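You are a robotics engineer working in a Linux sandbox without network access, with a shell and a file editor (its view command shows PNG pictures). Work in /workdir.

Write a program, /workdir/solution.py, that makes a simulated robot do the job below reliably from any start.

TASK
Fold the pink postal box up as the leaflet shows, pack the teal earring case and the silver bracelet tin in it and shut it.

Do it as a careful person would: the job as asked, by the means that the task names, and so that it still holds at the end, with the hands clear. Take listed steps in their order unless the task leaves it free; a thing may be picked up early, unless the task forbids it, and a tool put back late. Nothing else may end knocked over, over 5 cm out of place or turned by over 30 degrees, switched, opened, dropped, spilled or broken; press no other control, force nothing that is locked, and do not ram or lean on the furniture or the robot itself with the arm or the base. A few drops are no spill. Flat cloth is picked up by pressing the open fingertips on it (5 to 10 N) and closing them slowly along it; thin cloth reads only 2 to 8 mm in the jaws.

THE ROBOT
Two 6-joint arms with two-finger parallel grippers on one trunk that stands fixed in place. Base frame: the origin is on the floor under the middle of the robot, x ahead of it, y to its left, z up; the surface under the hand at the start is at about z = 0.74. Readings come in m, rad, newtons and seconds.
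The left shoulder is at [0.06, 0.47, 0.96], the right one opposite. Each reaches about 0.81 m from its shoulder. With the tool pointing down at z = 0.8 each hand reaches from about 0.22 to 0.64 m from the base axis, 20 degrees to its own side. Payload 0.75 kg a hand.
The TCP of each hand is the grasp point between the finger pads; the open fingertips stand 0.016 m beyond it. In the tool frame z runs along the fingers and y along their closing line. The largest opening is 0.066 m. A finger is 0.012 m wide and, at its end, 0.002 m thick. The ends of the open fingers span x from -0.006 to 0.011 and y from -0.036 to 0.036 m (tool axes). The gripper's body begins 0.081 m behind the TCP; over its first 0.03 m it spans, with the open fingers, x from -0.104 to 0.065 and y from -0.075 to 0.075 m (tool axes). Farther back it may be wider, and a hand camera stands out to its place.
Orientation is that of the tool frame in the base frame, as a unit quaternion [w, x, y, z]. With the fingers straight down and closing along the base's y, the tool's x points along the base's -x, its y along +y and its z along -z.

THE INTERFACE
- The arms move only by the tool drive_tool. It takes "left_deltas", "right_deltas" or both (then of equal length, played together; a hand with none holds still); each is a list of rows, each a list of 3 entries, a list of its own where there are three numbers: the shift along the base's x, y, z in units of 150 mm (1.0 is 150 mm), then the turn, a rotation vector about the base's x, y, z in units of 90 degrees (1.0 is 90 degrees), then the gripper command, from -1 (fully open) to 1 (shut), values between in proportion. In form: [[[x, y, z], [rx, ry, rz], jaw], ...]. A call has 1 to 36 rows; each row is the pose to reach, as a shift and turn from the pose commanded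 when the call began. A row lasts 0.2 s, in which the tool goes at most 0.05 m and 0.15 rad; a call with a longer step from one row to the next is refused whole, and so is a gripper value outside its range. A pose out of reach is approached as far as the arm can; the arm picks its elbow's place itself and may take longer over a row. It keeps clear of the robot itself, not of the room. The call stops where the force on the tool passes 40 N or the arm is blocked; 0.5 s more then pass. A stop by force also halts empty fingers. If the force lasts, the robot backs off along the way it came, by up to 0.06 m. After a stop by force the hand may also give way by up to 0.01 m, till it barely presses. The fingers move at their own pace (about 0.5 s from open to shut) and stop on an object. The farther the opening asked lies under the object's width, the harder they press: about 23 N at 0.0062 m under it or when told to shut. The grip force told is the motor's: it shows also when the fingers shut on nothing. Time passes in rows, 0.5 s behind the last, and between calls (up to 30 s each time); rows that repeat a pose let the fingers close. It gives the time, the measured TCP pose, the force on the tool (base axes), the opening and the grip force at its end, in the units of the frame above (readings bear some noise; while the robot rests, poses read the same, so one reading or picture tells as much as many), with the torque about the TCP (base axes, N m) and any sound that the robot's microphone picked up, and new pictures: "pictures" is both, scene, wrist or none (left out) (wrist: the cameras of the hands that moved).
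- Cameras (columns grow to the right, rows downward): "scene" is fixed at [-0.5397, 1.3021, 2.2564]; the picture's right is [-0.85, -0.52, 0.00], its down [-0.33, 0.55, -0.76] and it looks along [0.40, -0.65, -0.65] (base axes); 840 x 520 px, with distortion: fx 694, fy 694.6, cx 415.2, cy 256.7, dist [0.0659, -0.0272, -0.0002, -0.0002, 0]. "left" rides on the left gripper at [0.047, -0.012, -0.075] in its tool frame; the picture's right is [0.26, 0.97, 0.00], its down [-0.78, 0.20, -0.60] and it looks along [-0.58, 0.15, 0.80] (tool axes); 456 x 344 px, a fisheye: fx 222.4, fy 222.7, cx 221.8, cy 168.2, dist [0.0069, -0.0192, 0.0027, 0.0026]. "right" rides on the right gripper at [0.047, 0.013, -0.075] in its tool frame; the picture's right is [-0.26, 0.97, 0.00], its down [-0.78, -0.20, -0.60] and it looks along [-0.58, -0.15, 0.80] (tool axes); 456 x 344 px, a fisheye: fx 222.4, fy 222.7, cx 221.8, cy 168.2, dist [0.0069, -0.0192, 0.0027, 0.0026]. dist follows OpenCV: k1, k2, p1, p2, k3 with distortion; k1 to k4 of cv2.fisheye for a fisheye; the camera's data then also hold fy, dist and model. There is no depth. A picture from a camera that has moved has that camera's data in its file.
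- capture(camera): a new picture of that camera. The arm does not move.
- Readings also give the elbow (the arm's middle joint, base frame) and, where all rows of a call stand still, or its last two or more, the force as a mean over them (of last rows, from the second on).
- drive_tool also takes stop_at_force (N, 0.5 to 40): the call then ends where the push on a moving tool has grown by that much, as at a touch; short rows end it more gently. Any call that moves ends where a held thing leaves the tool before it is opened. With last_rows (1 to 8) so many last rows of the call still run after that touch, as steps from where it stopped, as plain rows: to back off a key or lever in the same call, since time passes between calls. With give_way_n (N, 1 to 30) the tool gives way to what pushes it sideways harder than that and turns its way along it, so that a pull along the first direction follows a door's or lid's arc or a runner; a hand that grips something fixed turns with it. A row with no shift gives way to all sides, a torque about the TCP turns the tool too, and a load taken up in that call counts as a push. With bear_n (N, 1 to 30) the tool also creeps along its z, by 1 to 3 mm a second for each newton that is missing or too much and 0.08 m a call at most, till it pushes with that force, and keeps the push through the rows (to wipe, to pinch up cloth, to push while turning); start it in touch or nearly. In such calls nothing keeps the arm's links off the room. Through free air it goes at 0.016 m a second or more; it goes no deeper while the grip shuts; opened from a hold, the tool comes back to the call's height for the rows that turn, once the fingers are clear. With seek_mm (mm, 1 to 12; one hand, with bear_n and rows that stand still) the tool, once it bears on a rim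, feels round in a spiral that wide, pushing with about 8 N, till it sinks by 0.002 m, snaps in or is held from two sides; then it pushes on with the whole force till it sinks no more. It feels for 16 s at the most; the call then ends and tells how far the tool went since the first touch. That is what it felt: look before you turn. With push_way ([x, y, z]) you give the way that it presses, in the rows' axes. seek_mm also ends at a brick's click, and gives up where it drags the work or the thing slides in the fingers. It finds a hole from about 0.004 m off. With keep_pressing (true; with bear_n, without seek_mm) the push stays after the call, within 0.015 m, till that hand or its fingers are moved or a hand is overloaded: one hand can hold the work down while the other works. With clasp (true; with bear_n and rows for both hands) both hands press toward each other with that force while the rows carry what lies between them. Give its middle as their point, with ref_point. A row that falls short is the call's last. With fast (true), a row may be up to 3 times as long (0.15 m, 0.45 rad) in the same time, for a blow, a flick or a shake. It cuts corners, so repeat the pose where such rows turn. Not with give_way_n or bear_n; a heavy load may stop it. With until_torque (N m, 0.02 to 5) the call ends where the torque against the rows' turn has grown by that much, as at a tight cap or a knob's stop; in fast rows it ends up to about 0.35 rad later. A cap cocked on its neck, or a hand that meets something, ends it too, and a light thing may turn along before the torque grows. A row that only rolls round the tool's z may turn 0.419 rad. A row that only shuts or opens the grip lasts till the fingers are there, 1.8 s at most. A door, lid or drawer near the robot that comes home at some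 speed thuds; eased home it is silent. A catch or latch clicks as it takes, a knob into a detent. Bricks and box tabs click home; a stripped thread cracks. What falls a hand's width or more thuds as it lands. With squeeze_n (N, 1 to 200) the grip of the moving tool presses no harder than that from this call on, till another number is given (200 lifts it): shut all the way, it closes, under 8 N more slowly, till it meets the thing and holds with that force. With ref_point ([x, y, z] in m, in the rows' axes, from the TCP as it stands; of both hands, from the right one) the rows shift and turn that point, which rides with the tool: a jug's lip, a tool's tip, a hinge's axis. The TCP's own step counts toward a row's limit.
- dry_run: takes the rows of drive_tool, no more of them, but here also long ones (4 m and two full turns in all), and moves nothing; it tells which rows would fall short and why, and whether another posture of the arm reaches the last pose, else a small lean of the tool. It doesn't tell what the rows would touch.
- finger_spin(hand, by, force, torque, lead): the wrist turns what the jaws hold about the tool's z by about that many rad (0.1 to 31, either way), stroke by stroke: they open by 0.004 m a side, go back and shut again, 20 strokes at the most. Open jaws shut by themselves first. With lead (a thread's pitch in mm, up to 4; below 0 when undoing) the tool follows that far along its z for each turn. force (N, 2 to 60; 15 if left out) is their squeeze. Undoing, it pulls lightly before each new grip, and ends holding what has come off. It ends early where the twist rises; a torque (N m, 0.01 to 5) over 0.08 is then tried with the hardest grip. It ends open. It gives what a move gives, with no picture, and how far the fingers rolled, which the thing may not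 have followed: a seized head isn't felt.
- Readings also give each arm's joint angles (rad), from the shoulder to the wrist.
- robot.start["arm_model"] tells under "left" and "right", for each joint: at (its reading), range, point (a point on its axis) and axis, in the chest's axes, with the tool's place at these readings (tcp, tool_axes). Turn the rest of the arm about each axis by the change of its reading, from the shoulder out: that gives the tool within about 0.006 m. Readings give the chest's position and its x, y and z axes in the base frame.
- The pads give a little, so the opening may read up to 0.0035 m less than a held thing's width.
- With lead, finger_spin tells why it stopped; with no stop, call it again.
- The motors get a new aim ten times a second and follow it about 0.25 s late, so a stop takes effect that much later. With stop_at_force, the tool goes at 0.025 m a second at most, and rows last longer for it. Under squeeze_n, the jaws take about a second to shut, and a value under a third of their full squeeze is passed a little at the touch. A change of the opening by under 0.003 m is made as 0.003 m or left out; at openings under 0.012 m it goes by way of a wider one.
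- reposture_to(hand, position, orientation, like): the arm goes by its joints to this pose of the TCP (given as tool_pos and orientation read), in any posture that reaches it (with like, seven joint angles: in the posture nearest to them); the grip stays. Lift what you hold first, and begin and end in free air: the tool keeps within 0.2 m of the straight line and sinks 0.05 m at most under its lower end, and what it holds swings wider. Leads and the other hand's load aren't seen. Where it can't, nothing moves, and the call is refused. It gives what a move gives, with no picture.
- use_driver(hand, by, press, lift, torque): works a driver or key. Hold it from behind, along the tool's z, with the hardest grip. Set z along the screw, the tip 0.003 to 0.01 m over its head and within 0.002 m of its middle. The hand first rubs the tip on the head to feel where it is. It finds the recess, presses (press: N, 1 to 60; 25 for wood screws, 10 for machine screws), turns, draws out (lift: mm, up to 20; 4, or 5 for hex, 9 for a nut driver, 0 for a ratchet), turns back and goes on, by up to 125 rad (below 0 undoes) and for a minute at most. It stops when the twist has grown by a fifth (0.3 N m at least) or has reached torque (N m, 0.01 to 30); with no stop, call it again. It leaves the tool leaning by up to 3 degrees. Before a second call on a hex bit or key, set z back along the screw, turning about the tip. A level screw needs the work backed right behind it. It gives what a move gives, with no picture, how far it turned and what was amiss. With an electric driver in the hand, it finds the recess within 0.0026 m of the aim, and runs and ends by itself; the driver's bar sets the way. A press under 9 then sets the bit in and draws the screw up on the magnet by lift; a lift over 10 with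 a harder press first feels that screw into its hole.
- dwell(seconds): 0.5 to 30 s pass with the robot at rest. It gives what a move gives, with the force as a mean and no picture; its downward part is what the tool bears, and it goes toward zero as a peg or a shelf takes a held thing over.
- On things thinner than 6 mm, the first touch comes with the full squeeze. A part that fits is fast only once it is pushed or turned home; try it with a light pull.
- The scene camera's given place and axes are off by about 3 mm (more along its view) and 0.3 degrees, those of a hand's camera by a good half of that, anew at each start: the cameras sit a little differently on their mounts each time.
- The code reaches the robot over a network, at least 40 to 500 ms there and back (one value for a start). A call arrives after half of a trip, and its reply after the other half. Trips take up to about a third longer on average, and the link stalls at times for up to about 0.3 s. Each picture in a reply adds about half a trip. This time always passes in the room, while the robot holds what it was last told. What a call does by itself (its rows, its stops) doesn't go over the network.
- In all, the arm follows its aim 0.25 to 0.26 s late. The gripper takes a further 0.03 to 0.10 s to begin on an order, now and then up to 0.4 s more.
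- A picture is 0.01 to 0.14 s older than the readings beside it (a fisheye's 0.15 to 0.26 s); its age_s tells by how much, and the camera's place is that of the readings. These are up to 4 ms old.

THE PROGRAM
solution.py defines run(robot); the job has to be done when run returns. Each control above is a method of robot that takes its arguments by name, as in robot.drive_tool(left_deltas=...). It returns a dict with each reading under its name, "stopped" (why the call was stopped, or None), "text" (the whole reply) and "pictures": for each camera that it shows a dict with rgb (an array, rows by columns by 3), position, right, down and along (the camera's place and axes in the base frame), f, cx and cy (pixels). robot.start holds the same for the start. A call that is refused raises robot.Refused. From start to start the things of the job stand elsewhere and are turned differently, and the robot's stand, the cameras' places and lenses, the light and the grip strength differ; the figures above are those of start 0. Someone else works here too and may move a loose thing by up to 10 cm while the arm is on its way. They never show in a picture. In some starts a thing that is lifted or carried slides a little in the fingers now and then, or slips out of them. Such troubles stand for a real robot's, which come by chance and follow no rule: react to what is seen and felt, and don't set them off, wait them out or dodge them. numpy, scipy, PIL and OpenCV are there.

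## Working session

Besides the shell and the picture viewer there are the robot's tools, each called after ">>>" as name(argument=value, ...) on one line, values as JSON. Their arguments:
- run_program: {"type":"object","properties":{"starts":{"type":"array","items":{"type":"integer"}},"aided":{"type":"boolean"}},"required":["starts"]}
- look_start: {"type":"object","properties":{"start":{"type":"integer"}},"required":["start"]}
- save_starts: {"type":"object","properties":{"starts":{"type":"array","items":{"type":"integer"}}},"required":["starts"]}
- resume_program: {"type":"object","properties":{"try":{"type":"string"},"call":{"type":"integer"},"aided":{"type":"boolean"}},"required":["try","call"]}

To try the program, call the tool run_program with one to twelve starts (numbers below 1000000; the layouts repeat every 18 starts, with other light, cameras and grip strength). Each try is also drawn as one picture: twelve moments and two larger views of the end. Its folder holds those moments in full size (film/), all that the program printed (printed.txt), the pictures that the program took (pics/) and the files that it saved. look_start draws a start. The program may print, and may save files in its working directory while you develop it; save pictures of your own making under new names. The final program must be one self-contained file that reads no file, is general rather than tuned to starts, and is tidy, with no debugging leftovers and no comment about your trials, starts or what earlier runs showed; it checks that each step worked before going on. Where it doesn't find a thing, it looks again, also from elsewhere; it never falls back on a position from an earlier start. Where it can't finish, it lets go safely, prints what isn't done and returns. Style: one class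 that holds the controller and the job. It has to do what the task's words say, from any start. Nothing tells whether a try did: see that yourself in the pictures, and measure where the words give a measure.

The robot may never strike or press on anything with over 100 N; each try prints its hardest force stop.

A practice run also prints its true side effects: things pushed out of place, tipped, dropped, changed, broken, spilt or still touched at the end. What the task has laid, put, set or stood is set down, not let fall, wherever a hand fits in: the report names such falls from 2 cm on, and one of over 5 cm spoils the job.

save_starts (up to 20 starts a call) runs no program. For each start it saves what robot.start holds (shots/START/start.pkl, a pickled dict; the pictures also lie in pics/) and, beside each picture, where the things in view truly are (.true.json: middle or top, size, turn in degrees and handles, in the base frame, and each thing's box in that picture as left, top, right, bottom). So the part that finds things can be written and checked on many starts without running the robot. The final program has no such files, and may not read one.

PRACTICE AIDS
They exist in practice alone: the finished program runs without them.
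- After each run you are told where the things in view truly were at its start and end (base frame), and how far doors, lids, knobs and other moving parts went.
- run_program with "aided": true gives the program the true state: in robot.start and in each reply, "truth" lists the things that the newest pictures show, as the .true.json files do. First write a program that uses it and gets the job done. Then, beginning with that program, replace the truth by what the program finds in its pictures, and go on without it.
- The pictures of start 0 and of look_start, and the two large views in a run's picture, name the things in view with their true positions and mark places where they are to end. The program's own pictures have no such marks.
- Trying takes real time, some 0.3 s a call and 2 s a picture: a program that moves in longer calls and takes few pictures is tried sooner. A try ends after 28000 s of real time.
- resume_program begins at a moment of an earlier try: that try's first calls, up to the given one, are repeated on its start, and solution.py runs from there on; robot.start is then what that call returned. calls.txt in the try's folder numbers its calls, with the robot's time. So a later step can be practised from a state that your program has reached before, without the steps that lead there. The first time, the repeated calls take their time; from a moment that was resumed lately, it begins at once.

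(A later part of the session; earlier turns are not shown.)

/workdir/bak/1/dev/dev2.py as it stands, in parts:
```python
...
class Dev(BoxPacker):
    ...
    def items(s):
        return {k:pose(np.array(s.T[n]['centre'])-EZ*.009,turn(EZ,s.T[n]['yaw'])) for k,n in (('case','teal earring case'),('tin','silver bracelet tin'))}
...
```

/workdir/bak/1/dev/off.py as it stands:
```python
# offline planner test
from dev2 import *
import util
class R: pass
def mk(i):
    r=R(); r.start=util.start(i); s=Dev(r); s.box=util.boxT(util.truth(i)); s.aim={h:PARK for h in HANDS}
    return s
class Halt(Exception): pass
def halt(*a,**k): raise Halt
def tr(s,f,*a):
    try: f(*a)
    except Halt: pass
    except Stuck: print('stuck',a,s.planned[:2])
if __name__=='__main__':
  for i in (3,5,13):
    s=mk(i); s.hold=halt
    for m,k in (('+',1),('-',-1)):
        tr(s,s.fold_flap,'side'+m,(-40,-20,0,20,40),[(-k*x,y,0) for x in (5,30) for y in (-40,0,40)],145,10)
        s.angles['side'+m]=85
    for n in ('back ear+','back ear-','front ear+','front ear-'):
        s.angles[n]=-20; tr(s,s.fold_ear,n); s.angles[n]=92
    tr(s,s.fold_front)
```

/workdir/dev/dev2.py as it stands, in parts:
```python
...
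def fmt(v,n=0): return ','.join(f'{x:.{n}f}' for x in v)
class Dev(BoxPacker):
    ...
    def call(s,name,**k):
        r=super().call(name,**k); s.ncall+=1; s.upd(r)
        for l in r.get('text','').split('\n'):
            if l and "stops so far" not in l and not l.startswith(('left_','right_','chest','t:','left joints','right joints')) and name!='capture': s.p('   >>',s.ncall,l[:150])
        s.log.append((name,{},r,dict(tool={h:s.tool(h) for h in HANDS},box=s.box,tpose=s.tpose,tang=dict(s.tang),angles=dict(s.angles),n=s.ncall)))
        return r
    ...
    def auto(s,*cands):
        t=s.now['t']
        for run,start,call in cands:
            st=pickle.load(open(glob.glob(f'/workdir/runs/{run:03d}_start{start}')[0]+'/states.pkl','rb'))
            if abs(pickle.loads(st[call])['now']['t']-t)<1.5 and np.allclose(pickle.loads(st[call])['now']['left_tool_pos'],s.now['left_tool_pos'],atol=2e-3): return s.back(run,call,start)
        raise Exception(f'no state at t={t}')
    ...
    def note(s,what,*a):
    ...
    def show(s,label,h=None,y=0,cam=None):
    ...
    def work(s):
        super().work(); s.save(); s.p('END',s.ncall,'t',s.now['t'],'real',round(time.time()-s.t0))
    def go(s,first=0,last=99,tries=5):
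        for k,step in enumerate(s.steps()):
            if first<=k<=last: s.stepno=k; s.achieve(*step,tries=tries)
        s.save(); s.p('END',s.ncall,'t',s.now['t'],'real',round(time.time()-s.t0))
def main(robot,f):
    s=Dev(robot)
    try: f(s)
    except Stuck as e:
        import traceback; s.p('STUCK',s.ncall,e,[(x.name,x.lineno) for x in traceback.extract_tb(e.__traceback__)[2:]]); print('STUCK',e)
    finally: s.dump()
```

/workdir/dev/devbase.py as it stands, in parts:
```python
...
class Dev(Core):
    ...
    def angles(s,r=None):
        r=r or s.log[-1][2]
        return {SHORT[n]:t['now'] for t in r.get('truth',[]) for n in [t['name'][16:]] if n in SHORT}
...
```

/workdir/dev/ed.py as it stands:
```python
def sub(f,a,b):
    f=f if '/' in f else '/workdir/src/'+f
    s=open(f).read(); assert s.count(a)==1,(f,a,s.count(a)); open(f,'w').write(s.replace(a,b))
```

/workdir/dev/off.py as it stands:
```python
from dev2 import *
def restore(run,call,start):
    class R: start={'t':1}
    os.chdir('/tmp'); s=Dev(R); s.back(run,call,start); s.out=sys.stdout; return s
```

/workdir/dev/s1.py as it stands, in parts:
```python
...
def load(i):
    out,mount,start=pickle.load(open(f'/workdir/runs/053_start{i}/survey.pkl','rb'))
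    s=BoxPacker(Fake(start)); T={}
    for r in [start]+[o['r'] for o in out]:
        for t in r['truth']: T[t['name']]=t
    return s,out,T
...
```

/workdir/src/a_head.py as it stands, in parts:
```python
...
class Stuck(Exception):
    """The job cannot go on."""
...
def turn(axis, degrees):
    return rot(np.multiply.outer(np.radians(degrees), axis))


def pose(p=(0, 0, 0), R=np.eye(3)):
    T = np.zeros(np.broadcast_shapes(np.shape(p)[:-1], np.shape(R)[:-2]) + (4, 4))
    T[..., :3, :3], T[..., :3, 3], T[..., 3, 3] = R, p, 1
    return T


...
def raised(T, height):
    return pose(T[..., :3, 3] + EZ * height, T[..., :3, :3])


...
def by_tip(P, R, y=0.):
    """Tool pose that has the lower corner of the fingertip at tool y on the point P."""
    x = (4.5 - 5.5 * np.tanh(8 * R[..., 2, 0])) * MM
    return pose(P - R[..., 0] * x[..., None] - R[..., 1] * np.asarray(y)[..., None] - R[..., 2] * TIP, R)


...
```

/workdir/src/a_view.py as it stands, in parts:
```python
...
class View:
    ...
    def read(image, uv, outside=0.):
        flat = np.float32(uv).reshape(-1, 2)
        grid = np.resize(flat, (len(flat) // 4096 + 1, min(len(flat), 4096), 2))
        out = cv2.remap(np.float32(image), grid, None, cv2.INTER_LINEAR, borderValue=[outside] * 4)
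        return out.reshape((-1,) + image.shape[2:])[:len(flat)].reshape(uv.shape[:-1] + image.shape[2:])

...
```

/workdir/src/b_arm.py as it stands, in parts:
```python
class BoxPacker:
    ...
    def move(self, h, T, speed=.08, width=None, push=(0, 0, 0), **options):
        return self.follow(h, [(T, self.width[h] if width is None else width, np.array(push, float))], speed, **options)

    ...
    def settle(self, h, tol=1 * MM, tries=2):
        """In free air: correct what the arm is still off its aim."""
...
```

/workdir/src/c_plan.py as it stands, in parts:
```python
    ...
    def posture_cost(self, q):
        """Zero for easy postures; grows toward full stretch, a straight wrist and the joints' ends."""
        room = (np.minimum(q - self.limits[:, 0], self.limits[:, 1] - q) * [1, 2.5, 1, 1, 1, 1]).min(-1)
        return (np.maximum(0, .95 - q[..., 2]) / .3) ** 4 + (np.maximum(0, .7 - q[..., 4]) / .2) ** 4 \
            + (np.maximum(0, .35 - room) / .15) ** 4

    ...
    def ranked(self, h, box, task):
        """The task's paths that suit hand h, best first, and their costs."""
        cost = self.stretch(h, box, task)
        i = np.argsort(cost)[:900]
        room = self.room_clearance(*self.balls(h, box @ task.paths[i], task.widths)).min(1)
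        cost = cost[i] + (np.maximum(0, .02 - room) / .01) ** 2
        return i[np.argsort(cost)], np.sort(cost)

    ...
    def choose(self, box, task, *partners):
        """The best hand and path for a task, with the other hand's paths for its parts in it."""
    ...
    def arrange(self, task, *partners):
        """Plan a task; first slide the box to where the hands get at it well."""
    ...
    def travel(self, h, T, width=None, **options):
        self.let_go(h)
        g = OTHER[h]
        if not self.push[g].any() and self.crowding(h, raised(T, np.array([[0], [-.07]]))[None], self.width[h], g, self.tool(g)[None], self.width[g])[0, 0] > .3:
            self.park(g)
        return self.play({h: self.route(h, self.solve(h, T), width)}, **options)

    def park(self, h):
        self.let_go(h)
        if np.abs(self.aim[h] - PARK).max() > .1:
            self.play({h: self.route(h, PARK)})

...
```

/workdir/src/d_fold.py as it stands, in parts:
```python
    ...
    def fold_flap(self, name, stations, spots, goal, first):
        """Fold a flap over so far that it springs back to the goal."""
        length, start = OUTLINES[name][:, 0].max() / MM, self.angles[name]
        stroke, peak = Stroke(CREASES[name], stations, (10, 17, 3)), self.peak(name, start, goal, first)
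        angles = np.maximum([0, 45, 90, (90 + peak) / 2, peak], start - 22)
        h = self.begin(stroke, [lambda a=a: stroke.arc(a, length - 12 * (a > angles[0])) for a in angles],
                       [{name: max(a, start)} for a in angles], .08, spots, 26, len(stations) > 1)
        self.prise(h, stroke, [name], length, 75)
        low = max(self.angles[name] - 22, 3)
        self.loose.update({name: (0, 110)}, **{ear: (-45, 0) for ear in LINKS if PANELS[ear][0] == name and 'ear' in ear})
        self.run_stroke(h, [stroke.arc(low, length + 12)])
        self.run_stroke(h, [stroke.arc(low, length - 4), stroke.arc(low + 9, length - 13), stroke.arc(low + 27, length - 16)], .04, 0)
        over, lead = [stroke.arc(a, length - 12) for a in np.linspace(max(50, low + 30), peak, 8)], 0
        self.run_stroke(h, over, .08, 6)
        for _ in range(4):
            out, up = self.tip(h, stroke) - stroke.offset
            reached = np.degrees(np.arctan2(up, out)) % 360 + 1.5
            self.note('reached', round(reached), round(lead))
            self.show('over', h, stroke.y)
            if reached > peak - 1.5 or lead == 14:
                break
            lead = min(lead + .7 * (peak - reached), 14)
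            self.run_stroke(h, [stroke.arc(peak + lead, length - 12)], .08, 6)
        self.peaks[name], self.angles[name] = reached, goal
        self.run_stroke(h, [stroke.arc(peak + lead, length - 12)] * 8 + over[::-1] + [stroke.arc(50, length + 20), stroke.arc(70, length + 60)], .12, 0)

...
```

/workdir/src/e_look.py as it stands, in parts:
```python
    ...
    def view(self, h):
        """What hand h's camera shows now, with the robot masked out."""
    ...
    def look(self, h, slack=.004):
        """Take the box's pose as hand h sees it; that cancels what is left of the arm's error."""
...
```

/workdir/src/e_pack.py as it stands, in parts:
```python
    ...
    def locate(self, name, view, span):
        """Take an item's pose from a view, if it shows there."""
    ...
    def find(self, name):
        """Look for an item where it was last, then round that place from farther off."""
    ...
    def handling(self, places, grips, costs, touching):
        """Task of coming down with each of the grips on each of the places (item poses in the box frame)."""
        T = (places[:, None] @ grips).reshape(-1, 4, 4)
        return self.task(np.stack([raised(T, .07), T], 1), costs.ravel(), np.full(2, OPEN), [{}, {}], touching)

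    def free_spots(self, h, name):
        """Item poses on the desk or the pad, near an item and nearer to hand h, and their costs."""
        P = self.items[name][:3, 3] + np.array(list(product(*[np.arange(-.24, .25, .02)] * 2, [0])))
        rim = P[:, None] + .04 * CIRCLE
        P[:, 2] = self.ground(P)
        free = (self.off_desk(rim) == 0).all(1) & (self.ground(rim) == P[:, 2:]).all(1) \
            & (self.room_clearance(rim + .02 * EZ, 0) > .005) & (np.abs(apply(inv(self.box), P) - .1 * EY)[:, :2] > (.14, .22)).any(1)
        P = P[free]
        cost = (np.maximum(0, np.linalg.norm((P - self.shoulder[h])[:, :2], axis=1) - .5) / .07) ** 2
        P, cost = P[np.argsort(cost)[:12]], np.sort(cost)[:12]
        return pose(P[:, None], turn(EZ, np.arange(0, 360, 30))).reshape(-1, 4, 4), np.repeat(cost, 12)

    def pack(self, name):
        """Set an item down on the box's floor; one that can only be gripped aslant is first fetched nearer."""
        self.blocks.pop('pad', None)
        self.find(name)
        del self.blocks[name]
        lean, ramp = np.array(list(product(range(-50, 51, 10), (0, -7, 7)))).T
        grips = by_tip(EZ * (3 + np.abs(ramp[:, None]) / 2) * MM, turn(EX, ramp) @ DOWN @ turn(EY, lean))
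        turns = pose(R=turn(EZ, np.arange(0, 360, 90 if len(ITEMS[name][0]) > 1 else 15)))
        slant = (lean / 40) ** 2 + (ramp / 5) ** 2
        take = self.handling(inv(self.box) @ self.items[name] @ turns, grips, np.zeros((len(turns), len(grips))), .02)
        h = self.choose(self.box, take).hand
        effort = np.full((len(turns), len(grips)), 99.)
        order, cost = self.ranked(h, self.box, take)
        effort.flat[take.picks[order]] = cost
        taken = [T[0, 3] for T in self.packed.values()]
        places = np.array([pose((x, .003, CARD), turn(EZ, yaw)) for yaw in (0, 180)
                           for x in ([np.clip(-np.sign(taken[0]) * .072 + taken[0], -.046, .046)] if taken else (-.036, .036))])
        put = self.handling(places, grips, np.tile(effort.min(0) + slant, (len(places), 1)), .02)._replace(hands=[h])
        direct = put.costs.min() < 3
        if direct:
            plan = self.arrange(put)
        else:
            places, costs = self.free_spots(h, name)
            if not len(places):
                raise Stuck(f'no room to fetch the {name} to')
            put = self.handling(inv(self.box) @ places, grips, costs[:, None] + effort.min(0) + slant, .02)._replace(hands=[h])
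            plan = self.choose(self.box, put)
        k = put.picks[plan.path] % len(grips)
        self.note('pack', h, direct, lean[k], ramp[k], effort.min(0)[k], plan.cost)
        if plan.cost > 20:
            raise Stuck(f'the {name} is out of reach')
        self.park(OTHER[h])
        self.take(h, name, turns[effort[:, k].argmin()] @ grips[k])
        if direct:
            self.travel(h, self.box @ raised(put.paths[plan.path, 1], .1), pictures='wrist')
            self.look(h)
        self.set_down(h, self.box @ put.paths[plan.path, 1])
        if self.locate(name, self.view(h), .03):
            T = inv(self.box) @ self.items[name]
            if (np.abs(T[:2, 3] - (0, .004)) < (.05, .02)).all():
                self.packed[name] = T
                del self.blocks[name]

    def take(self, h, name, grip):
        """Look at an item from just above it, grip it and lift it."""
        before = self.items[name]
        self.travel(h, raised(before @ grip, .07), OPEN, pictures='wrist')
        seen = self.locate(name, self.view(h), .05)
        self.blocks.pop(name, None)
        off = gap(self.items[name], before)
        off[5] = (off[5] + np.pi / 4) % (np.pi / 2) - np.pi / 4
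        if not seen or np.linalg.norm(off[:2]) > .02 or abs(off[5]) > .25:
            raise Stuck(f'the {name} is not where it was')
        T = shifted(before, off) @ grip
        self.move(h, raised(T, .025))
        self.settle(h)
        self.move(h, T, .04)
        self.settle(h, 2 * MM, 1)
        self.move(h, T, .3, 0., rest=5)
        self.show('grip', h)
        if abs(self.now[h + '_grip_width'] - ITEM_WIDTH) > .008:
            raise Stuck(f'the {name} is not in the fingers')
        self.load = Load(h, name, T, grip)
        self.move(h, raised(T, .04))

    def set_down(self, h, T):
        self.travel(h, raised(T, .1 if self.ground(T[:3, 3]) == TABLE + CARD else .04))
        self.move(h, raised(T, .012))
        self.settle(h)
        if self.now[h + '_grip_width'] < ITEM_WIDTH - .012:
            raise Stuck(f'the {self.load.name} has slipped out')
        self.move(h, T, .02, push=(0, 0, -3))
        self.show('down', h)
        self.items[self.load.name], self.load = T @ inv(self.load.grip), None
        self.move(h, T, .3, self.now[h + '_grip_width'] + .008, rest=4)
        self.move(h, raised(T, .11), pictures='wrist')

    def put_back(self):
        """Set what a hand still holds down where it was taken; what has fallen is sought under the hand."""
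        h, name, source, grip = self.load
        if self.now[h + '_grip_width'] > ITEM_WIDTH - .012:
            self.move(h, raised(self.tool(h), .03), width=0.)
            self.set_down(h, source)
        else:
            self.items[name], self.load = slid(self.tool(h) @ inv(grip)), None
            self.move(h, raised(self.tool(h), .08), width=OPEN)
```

View /workdir/runs/071_start4/film.png

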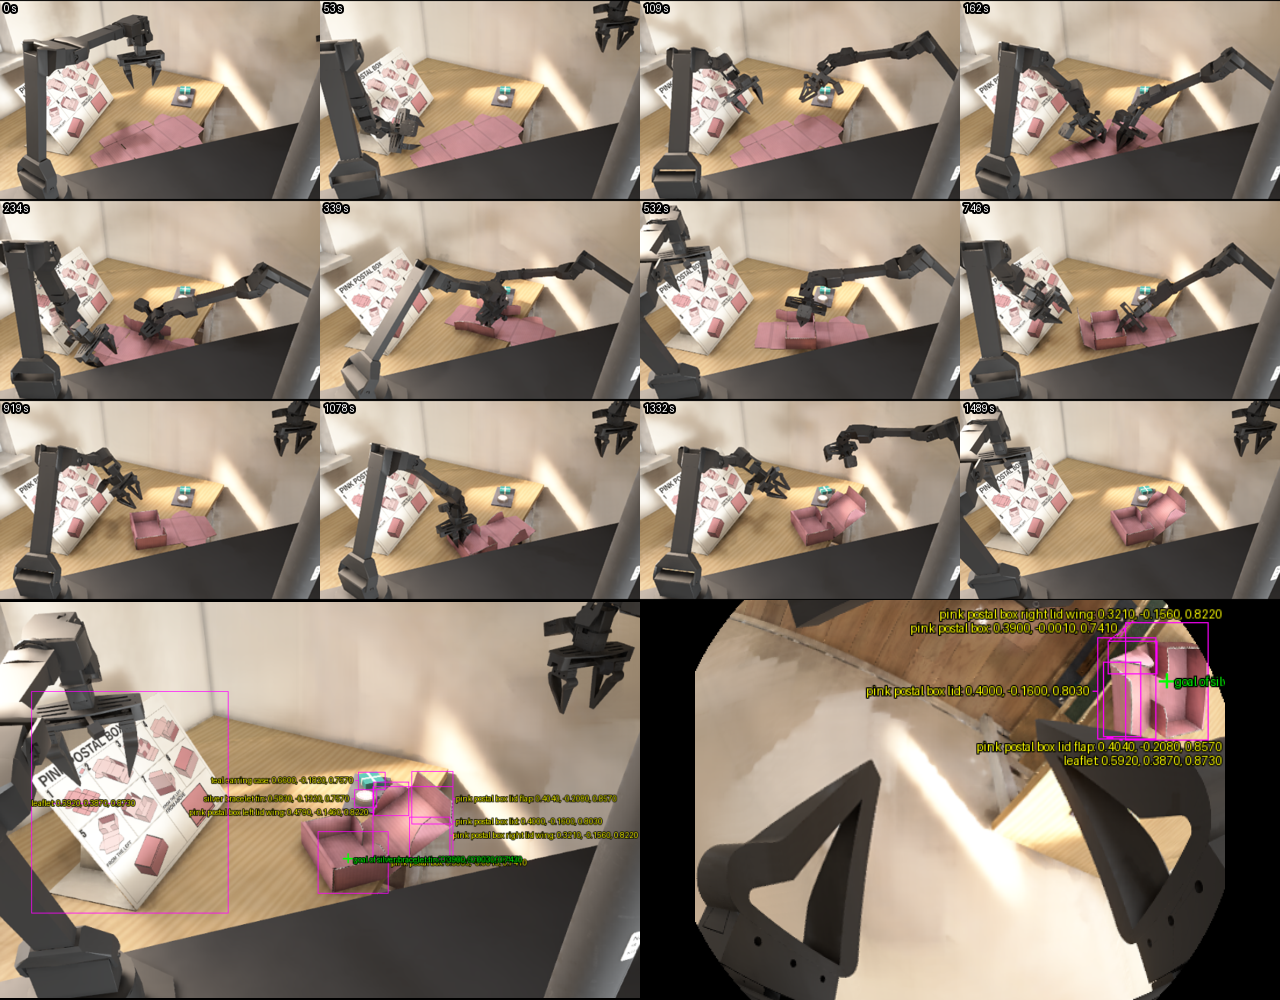

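```bash
cd /workdir/dev; ls ../shots | tr '\n' ' '; ls ../shots/4 ../shots/4/pics; cat > q.py <<'E'
from off import *
import json
s=restore(71,485,4)
for st in range(18):
    its={}
    for f in glob.glob(f'/workdir/shots/{st}/**/*.true.json',recursive=True):
        d=json.load(open(f))
        for t in (d if isinstance(d,list) else d.get('things',d.get('truth',[]))):
            if 'case' in t['name'] or 'tin' in t['name']: its[t['name']]=t
    out=f'{st:2d}'
    for n,t in sorted(its.items()):
        T=pose(np.array(t['centre'])-EZ*.009,turn(EZ,t['yaw']))
        lean,ramp=np.array(list(product(range(-50,51,10),(0,-7,7)))).T
        grips=by_tip(EZ*(3+np.abs(ramp[:,None])/2)*MM,turn(EX,ramp)@DOWN@turn(EY,lean))
        turns=pose(R=turn(EZ,np.arange(0,360,90 if 'case' in n else 15)))
        P=(T@turns)[:,None]@grips
        c={h:np.maximum(s.posture_cost(s.ik(h,P)),s.posture_cost(s.ik(h,raised(P,.07))))+(ramp/5)**2 for h in HANDS}
        h=min(HANDS,key=lambda h:(c[h]+(lean/40)**2).min())
        e=c[h].min(0).reshape(-1,3).min(1)
        out+=f" | {n[-4:]} {fmt(t['centre'][:2],2)} {h[0]} "+' '.join(f'{min(x,99):.0f}' if x>=1 else '.' for x in e)
    print(out)
E
python3 q.py
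```

```text
0 1 10 11 12 13 14 15 16 17 2 3 4 5 6 7 8 9 ../shots/4:
pics
start.pkl

../shots/4/pics:
000_left.json
000_left.png
000_left.true.json
000_right.json
000_right.png
000_right.true.json
000_scene.json
000_scene.png
000_scene.true.json
 0 |  tin 0.37,-0.34 r . . . . . . . . . . . | case 0.46,-0.35 r . . . . . . . . . . .
 1 |  tin 0.37,-0.30 r . . . . . . . . . . . | case 0.40,-0.39 r . . . . . . . . . . .
 2 |  tin 0.38,-0.36 r . . . . . . . . . . . | case 0.32,-0.43 r 2 . . . . 2 . . . . .
 3 |  tin 0.37,-0.44 r . . . . . . . . . . . | case 0.39,-0.35 r . . . . . . . . . . .
 4 |  tin 0.58,-0.13 r . . . . 3 13 2 . . . . | case 0.66,-0.18 r . . 2 63 99 99 99 14 2 . .
 5 |  tin 0.37,-0.40 r . . . . . . . . . . . | case 0.46,-0.37 r . . . . . . . . . . .
 6 |  tin 0.64,-0.11 r . . 3 99 99 99 99 99 . . . | case 0.57,-0.16 r 11 2 2 . . 2 2 2 2 2 24
 7 |  tin 0.36,-0.38 r . . . . . . . . . . . | case 0.44,-0.36 r . . . . . . . . . . .
 8 |  tin 0.43,-0.37 r . . . . . . . . . . . | case 0.36,-0.30 r . . . . . . . . . . .
 9 |  tin 0.43,-0.32 r . . . . . . . . . . . | case 0.51,-0.36 r . . . . . . . . . . .
10 |  tin 0.56,-0.11 r . . . . 2 6 . . . . . | case 0.65,-0.13 r . 2 6 99 99 99 99 99 3 2 .
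11 |  tin 0.67,-0.17 r . . . 99 99 99 99 99 1 . . | case 0.62,-0.09 r 31 5 . 99 99 99 99 49 3 6 33
12 |  tin 0.69,-0.21 r . . . 99 99 99 99 87 . . . | case 0.60,-0.18 r . . . . . 3 . . . . .
13 |  tin 0.58,-0.11 r . . . . 14 99 4 . . . . | case 0.66,-0.15 r 2 3 57 99 99 99 99 99 23 3 2
14 |  tin 0.66,-0.26 r . . . . 11 99 4 . . . . | case 0.67,-0.17 r 1 . 2 99 99 99 99 99 2 . 1
15 |  tin 0.58,-0.12 r . . . . 3 24 2 . . . . | case 0.66,-0.16 r 2 2 19 99 99 99 99 99 8 2 2
16 |  tin 0.66,-0.10 r 2 1 99 99 99 99 99 99 28 . 1 | case 0.57,-0.12 r 12 4 . . 3 5 3 . 1 7 12
17 |  tin 0.62,-0.06 r 2 1 85 99 99 99 99 99 17 . 2 | case 0.58,-0.13 r . . . . 2 9 2 . . . .
```

```bash
cd /workdir; cat > /tmp/x.py <<'E'
from ed import sub
s=open('/workdir/src/e_pack.py').read()
a=s.index('    def free_spots'); b=s.index('    def take(')
s=s[:a]+'''    def pack(self, name):
        """Set an item down on the box's floor. One that is gripped more aslant than the box allows
        comes down on an edge and turns flat between the fingers."""
        self.blocks.pop('pad', None)
        self.find(name)
        del self.blocks[name]
        lean, ramp = np.array(list(product(range(-50, 51, 10), (0, -7, 7)))).T
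        grips = by_tip(EZ * (3 + np.abs(ramp[:, None]) / 2) * MM, turn(EX, ramp) @ DOWN @ turn(EY, lean))
        turns = pose(R=turn(EZ, np.arange(0, 360, 90 if len(ITEMS[name][0]) > 1 else 15)))
        slant = (lean / 50) ** 2 + (ramp / 5) ** 2
        take = self.handling(inv(self.box) @ self.items[name] @ turns, grips, np.zeros((len(turns), len(grips))), .02)
        h = self.choose(self.box, take).hand
        effort = np.full((len(turns), len(grips)), 99.)
        order, cost = self.ranked(h, self.box, take)
        effort.flat[take.picks[order]] = cost
        change = effort.min(0) + ((lean[:, None] - lean) / 17) ** 2 + 99 * (ramp[:, None] != ramp)
        taken = [T[0, 3] for T in self.packed.values()]
        places = np.array([pose((x, .003, CARD), turn(EZ, yaw)) for yaw in (0, 180)
                           for x in ([np.clip(-np.sign(taken[0]) * .072 + taken[0], -.046, .046)] if taken else (-.036, .036))])
        put = self.handling(places, grips, np.tile(change.min(1) + slant, (len(places), 1)), .02)
        put = put._replace(hands=[h], costs=put.costs - put.costs.min())
        path = self.arrange(put).path
        j = put.picks[path] % len(grips)
        k = change[j].argmin()
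        self.note('pack', h, lean[k], lean[j], ramp[k], effort.min(0)[k])
        if effort[:, k].min() > 12:
            raise Stuck(f'the {name} is out of reach')
        self.park(OTHER[h])
        self.take(h, name, turns[effort[:, k].argmin()] @ grips[k])
        self.travel(h, self.box @ raised(put.paths[path, 1], .11), pictures='wrist')
        self.look(h)
        self.set_down(h, self.box @ put.paths[path, 1], grips[j], abs(lean[k] - lean[j]))
        if self.locate(name, self.view(h), .03):
            T = inv(self.box) @ self.items[name]
            if (np.abs(T[:2, 3] - (0, .004)) < (.054, .02)).all():
                self.packed[name] = T
                del self.blocks[name]

'''+s[b:]
a=s.index('    def set_down'); b=s.index('    def put_back')
s=s[:a]+'''    def set_down(self, h, T, grip, tilt=0):
        """Lower the load to the hand pose T, press it flat and let it go."""
        self.move(h, raised(T, .012 + ITEM_WIDTH * np.sin(np.radians(tilt)) / 2))
        self.settle(h)
        if self.now[h + '_grip_width'] < ITEM_WIDTH - .012:
            raise Stuck(f'the {self.load.name} has slipped out')
        self.move(h, T, .02, push=(0, 0, -3 - tilt / 6), rest=4)
        self.show('down', h)
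        self.items[self.load.name], self.load = T @ inv(grip), None
        self.move(h, T, .3, self.now[h + '_grip_width'] + .008, rest=4)
        self.show('free', h)
        self.move(h, raised(T, .11), pictures='wrist')

'''+s[b:]
open('/workdir/src/e_pack.py','w').write(s)
sub('e_pack.py','''            self.set_down(h, source)''','''            self.travel(h, raised(source, .05))
            self.set_down(h, source, grip)''')
E
PYTHONPATH=dev python3 /tmp/x.py; cd dev; cat > q.py <<'E'
from off import *
s=restore(71,485,4)
lean,ramp=np.array(list(product(range(-50,51,10),(0,-7,7)))).T
grips = by_tip(EZ * (3 + np.abs(ramp[:, None]) / 2) * MM, turn(EX, ramp) @ DOWN @ turn(EY, lean))
for x in (-.036,.036):
  for yaw in (0,180):
    places=np.array([pose((x, .003, CARD), turn(EZ, yaw))])
    out=[]
    for k in range(0,33,3):
        t=s.handling(places,grips[k:k+1],np.zeros((1,1)),.02); out.append('%.1f/%.1f'%(t.costs[0],s.ranked('right',s.box,t)[1][0]))
    print(x,yaw,*out)
E
python3 q.py; grep -n "CIRCLE" ../src/*.py | head
```

```text
-0.036 0 6.3/1800.9 10.9/1271.3 4.6/922.3 2.0/714.3 1.7/611.0 1.6/5.4 1.2/1.2 1.2/1.2 5.2/5.2 5.3/5.3 21.2/21.2
-0.036 180 4.6/4.6 3.6/3.6 2.6/2.6 1.2/1.2 1.2/1.3 1.7/25.3 1.8/631.0 2.1/756.4 10.0/998.8 5.7/1377.7 9.2/1971.6
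0.036 0 4.6/1944.7 3.6/1335.8 2.6/950.6 1.2/4.9 1.2/1.2 1.3/1.3 1.5/1.5 1.8/5.1 10.0/21.9 5.7/26.3 9.2/35.5
0.036 180 6.3/9.6 10.9/10.9 4.6/4.6 1.7/1.7 1.4/1.4 1.2/1.2 1.2/1.2 1.2/23.5 5.2/1032.3 5.3/1463.8 21.2/2154.0
../src/a_wmatch.py:6:CIRCLE = turn(EZ, np.arange(0, 360, 15))[..., 0]
../src/a_wmatch.py:11:        (lambda view: 1.5 * view.pale, [CIRCLE * ITEM_WIDTH / 2]),
../src/a_wmatch.py:12:        (lambda view: 4 * view.red, [oblong(x, y, .004, .004) for x, y, _ in CIRCLE * .019])])}
../src/e_pack.py:26:        for distance, offset in [(.22, 0), (.32, 0)] + [(.28, reach * way) for reach in (.09, .2) for way in CIRCLE[::6]]:
```

```bash
cd /workdir; cat > solution.py <<'E'
import sys; sys.path.insert(0,'/workdir/dev')
from dev2 import *
def job(s):
    s.quiet=('down','free','grip'); s.auto((71,4,464))
    s.go(12,14,3)
def run(robot): main(robot,job)
E
python3 -c "
import sys; sys.path.insert(0,'dev'); import dev2"; python3 - <<'E'
import sys; sys.path.insert(0,'/workdir/dev')
from off import *
s=restore(71,464,4); print(s.locked, s.clicks, s.angles)
E
```

```text
{'front': 89.6, 'top': 89.6, 'inner': 89.6, 'side+': 89.6, 'front ear+': 89.6, 'side-': 89.6, 'front ear-': 89.6} 2 {'front': 89.6, 'top': 89.6, 'inner': 89.6, 'back': np.float64(30.843032505093475), 'lid': 0.0, 'flap': np.float64(54.0048125078767), 'side+': 89.6, 'front ear+': 89.6, 'back ear+': np.float64(85.96329669386667), 'wing+': np.float64(99.11565368205898), 'side-': 89.6, 'front ear-': 89.6, 'back ear-': np.float64(86.78727188917426), 'wing-': np.float64(97.3438307680207)}
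```

>>> resume_program(try="071_start4", call=464, aided=true)

```text
start 4: the program ran to its end; ended at 1446 s after 97 calls; force stops 0; side effects: none; picture: runs/084_start4/film.png
truly, at the start (base frame, m): pink postal box middle [0.321, 0.15, 0.741], turned -161.0 degrees; teal earring case middle [0.659, -0.179, 0.757], turned 65.0 degrees; pink postal box inside top [0.322, 0.148, 0.743], turned -161.0 degrees; silver bracelet tin middle [0.583, -0.132, 0.757], turned 59.0 degrees; pink postal box back wall middle [0.351, 0.064, 0.741], turned to -0.0 degrees (shut 90.0, open 0.0); pink postal box front wall middle [0.292, 0.235, 0.741], turned to -0.0 degrees (shut 90.0, open 0.0); pink postal box left side middle [0.431, 0.188, 0.741], turned to -0.0 degrees (shut 90.0, open 0.0); pink postal box right side middle [0.212, 0.112, 0.741], turned to -0.0 degrees (shut 90.0, open 0.0); pink postal box wall top middle [0.281, 0.266, 0.741], turned to -0.0 degrees (shut 90.0, open 0.0); pink postal box left back ear middle [0.459, 0.105, 0.741], turned to 0.0 degrees (shut 90.0, open 0.0); pink postal box right back ear middle [0.241, 0.029, 0.741], turned to 0.0 degrees (shut 90.0, open 0.0); pink postal box left front ear middle [0.402, 0.27, 0.741], turned to -0.0 degrees (shut 90.0, open 0.0); pink postal box right front ear middle [0.184, 0.195, 0.741], turned to -0.0 degrees (shut 90.0, open 0.0); pink postal box lid middle [0.379, -0.017, 0.741], turned to -0.0 degrees (shut 90.0, open 0.0); pink postal box inner wall middle [0.271, 0.296, 0.741], turned to -0.0 degrees (shut 90.0, open 0.0); pink postal box left lid wing middle [0.477, 0.014, 0.741], turned to 0.0 degrees (shut 90.0, open 0.0)
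truly, at the end (base frame, m): pink postal box wall top middle [0.384, 0.086, 0.8], turned to 82.4 degrees (shut 90.0, open 0.0); pink postal box front wall middle [0.384, 0.089, 0.771], turned to 89.6 degrees (shut 90.0, open 0.0); pink postal box inner wall middle [0.384, 0.082, 0.772], turned to 96.8 degrees (shut 90.0, open 0.0); pink postal box lid flap middle [0.384, 0.078, 0.771], turned to 85.8 degrees (shut 90.0, open 0.0); pink postal box lid middle [0.387, 0.021, 0.797], turned to 94.1 degrees (shut 90.0, open 0.0); pink postal box right front ear middle [0.327, 0.083, 0.771], turned to 89.6 degrees (shut 90.0, open 0.0); pink postal box back wall middle [0.39, -0.035, 0.771], turned to 88.0 degrees (shut 90.0, open 0.0); pink postal box right lid wing middle [0.308, 0.019, 0.777], turned to 98.3 degrees (shut 90.0, open 0.0); pink postal box right side middle [0.3, 0.023, 0.771], turned to 89.7 degrees (shut 90.0, open 0.0); pink postal box left side middle [0.473, 0.032, 0.771], turned to 91.0 degrees (shut 90.0, open 0.0); grey order pad middle [0.621, -0.156, 0.744], turned 59.0 degrees; leaflet middle [0.592, 0.387, 0.873], turned -34.0 degrees
truly, parts that move: pink postal box back wall turns from 90 (shut) to 0 (open) degrees: -0 at the start, -0.7 to 90.5 on the way, 88 at the end; pink postal box front wall turns from 90 (shut) to 0 (open) degrees: -0 at the start, -0.2 to 90.4 on the way, 89.6 at the end; pink postal box left side turns from 90 (shut) to 0 (open) degrees: -0 at the start, -0 to 92 on the way, 91 at the end; pink postal box right side turns from 90 (shut) to 0 (open) degrees: -0 at the start, -0 to 90.2 on the way, 89.7 at the end; pink postal box wall top turns from 90 (shut) to 0 (open) degrees: -0 at the start, -0 to 139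 on the way, 82.4 at the end; pink postal box left back ear turns from 90 (shut) to 0 (open) degrees: 0 at the start, 0 to 92.5 on the way, 89.5 at the end; pink postal box right back ear turns from 90 (shut) to 0 (open) degrees: 0 at the start, 0 to 90.1 on the way, 89.5 at the end; pink postal box left front ear turns from 90 (shut) to 0 (open) degrees: -0 at the start, -0 to 99.1 on the way, 89.6 at the end
```

```bash
cd /workdir; grep -v "wary" runs/084_start4/detail.txt | sed 's/top=90(8.)! inner=\(89\|90\)(9.)!//' | cut -c1-170
```

```text
== packing the earring case #464 t=1221 real=0
  locate #466 case 0.68 at 0.656,-0.178 err -3,1,-1
  locate #466  tin 0.58 at 0.580,-0.132 err -3,0,31
plan right 0.0 at 0.39,-0.00,184
pack #466 right -40 -20 0 0.9493133871073146
  locate #469 case 0.64 at 0.655,-0.180 err -4,-1,-1
  look #476 r sh 0.55 n 120 err 3,-1,-0,0.1 
  locate #481 case 0.71 at 0.427,0.001 err -4,1,0
  inspect #485  sh 0.80 n 513 err 3,0,0,0.2 
== packing the bracelet tin #485 t=1279 real=22
  locate #486  tin 0.54 at 0.581,-0.131 err -2,1,31
plan right 0.2 at 0.39,-0.00,184
pack #486 right -20 -10 0 0.0
  locate #488  tin 0.55 at 0.579,-0.131 err -4,1,31
  look #495 r sh 0.69 n 121 err 1,-0,-0,-0.2 
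  locate #501  tin 0.79 at 0.362,-0.004 err -2,1,-32
  inspect #505  sh 0.88 n 546 err 4,-0,0,0.2  w-=95(98)
== shutting the lid #505 t=1332 real=43
plan right 0.1 at 0.39,0.00,184
shut #505 right [ 0.  0.  0. -1.] [  0.   0. -15.   1.]
  look #506 l sh 0.75 n 190 err 4,0,-0,0.1 
lack #511 [-0. -0.]
lack #512 [0. 0.]
lack #513 [-1.  2.]
lack #514 [-1.  1.]
lack #515 [-2.  2.]
lack #516 [-3.  2.]
lack #517 [-0.  1.]
lack #518 [-0.  1.]
  inspect #522  sh 0.80 n 105 err 5,2,0,-0.2  back=90(90) lid=49(48) flap=54(55)
  inspect #535  sh 0.76 n 117 err 4,-1,0,-0.2  back=90(90) lid=68(68) flap=77(102)!
  inspect #538  sh 0.74 n 138 err 6,1,0,0.1  back=89(86) lid=51(54) flap=72(66)!
  inspect #552  sh 0.84 n 134 err 6,0,0,0.1  back=90(90) lid=69(68) flap=105(102)
  inspect #561  sh 0.80 n 325 err 3,-1,0,-0.1  back=88(88) lid=92(94) flap=72(86)!
END 561 t 1445.4 real 118
```

View /workdir/runs/084_start4/film.png

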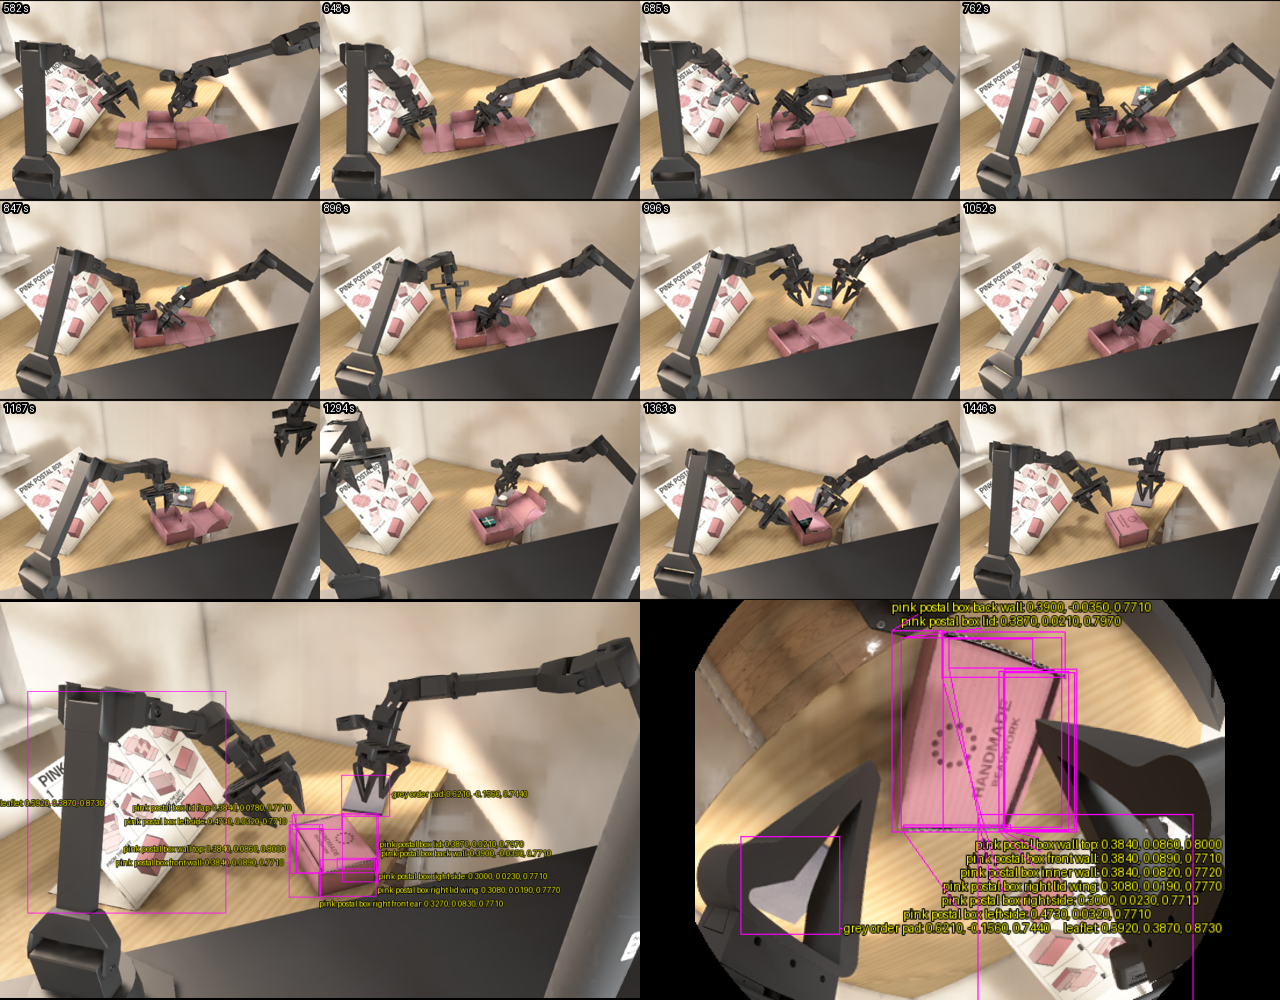

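```bash
cd /workdir; cat > /tmp/x.py <<'E'
from ed import sub
sub('d_fold.py','''        self.peaks[name], self.angles[name] = reached, goal
''','''        if reached < peak - 3:
            self.call('dwell', seconds=20)      # a crease also sets with time
        self.peaks[name], self.angles[name] = reached, goal
''')
E
PYTHONPATH=dev python3 /tmp/x.py; cat > solution.py <<'E'
import sys; sys.path.insert(0,'/workdir/dev')
from dev2 import *
def job(s):
    s.quiet=True; s.work()
def run(robot): main(robot,job)
E
python3 -c "
import sys; sys.path.insert(0,'dev'); import dev2"; cp src/* bak/7/; nproc; free -g | head -2
```

```text
2
               total        used        free      shared  buff/cache   available
Mem:               3           0           3           0           0           3
```

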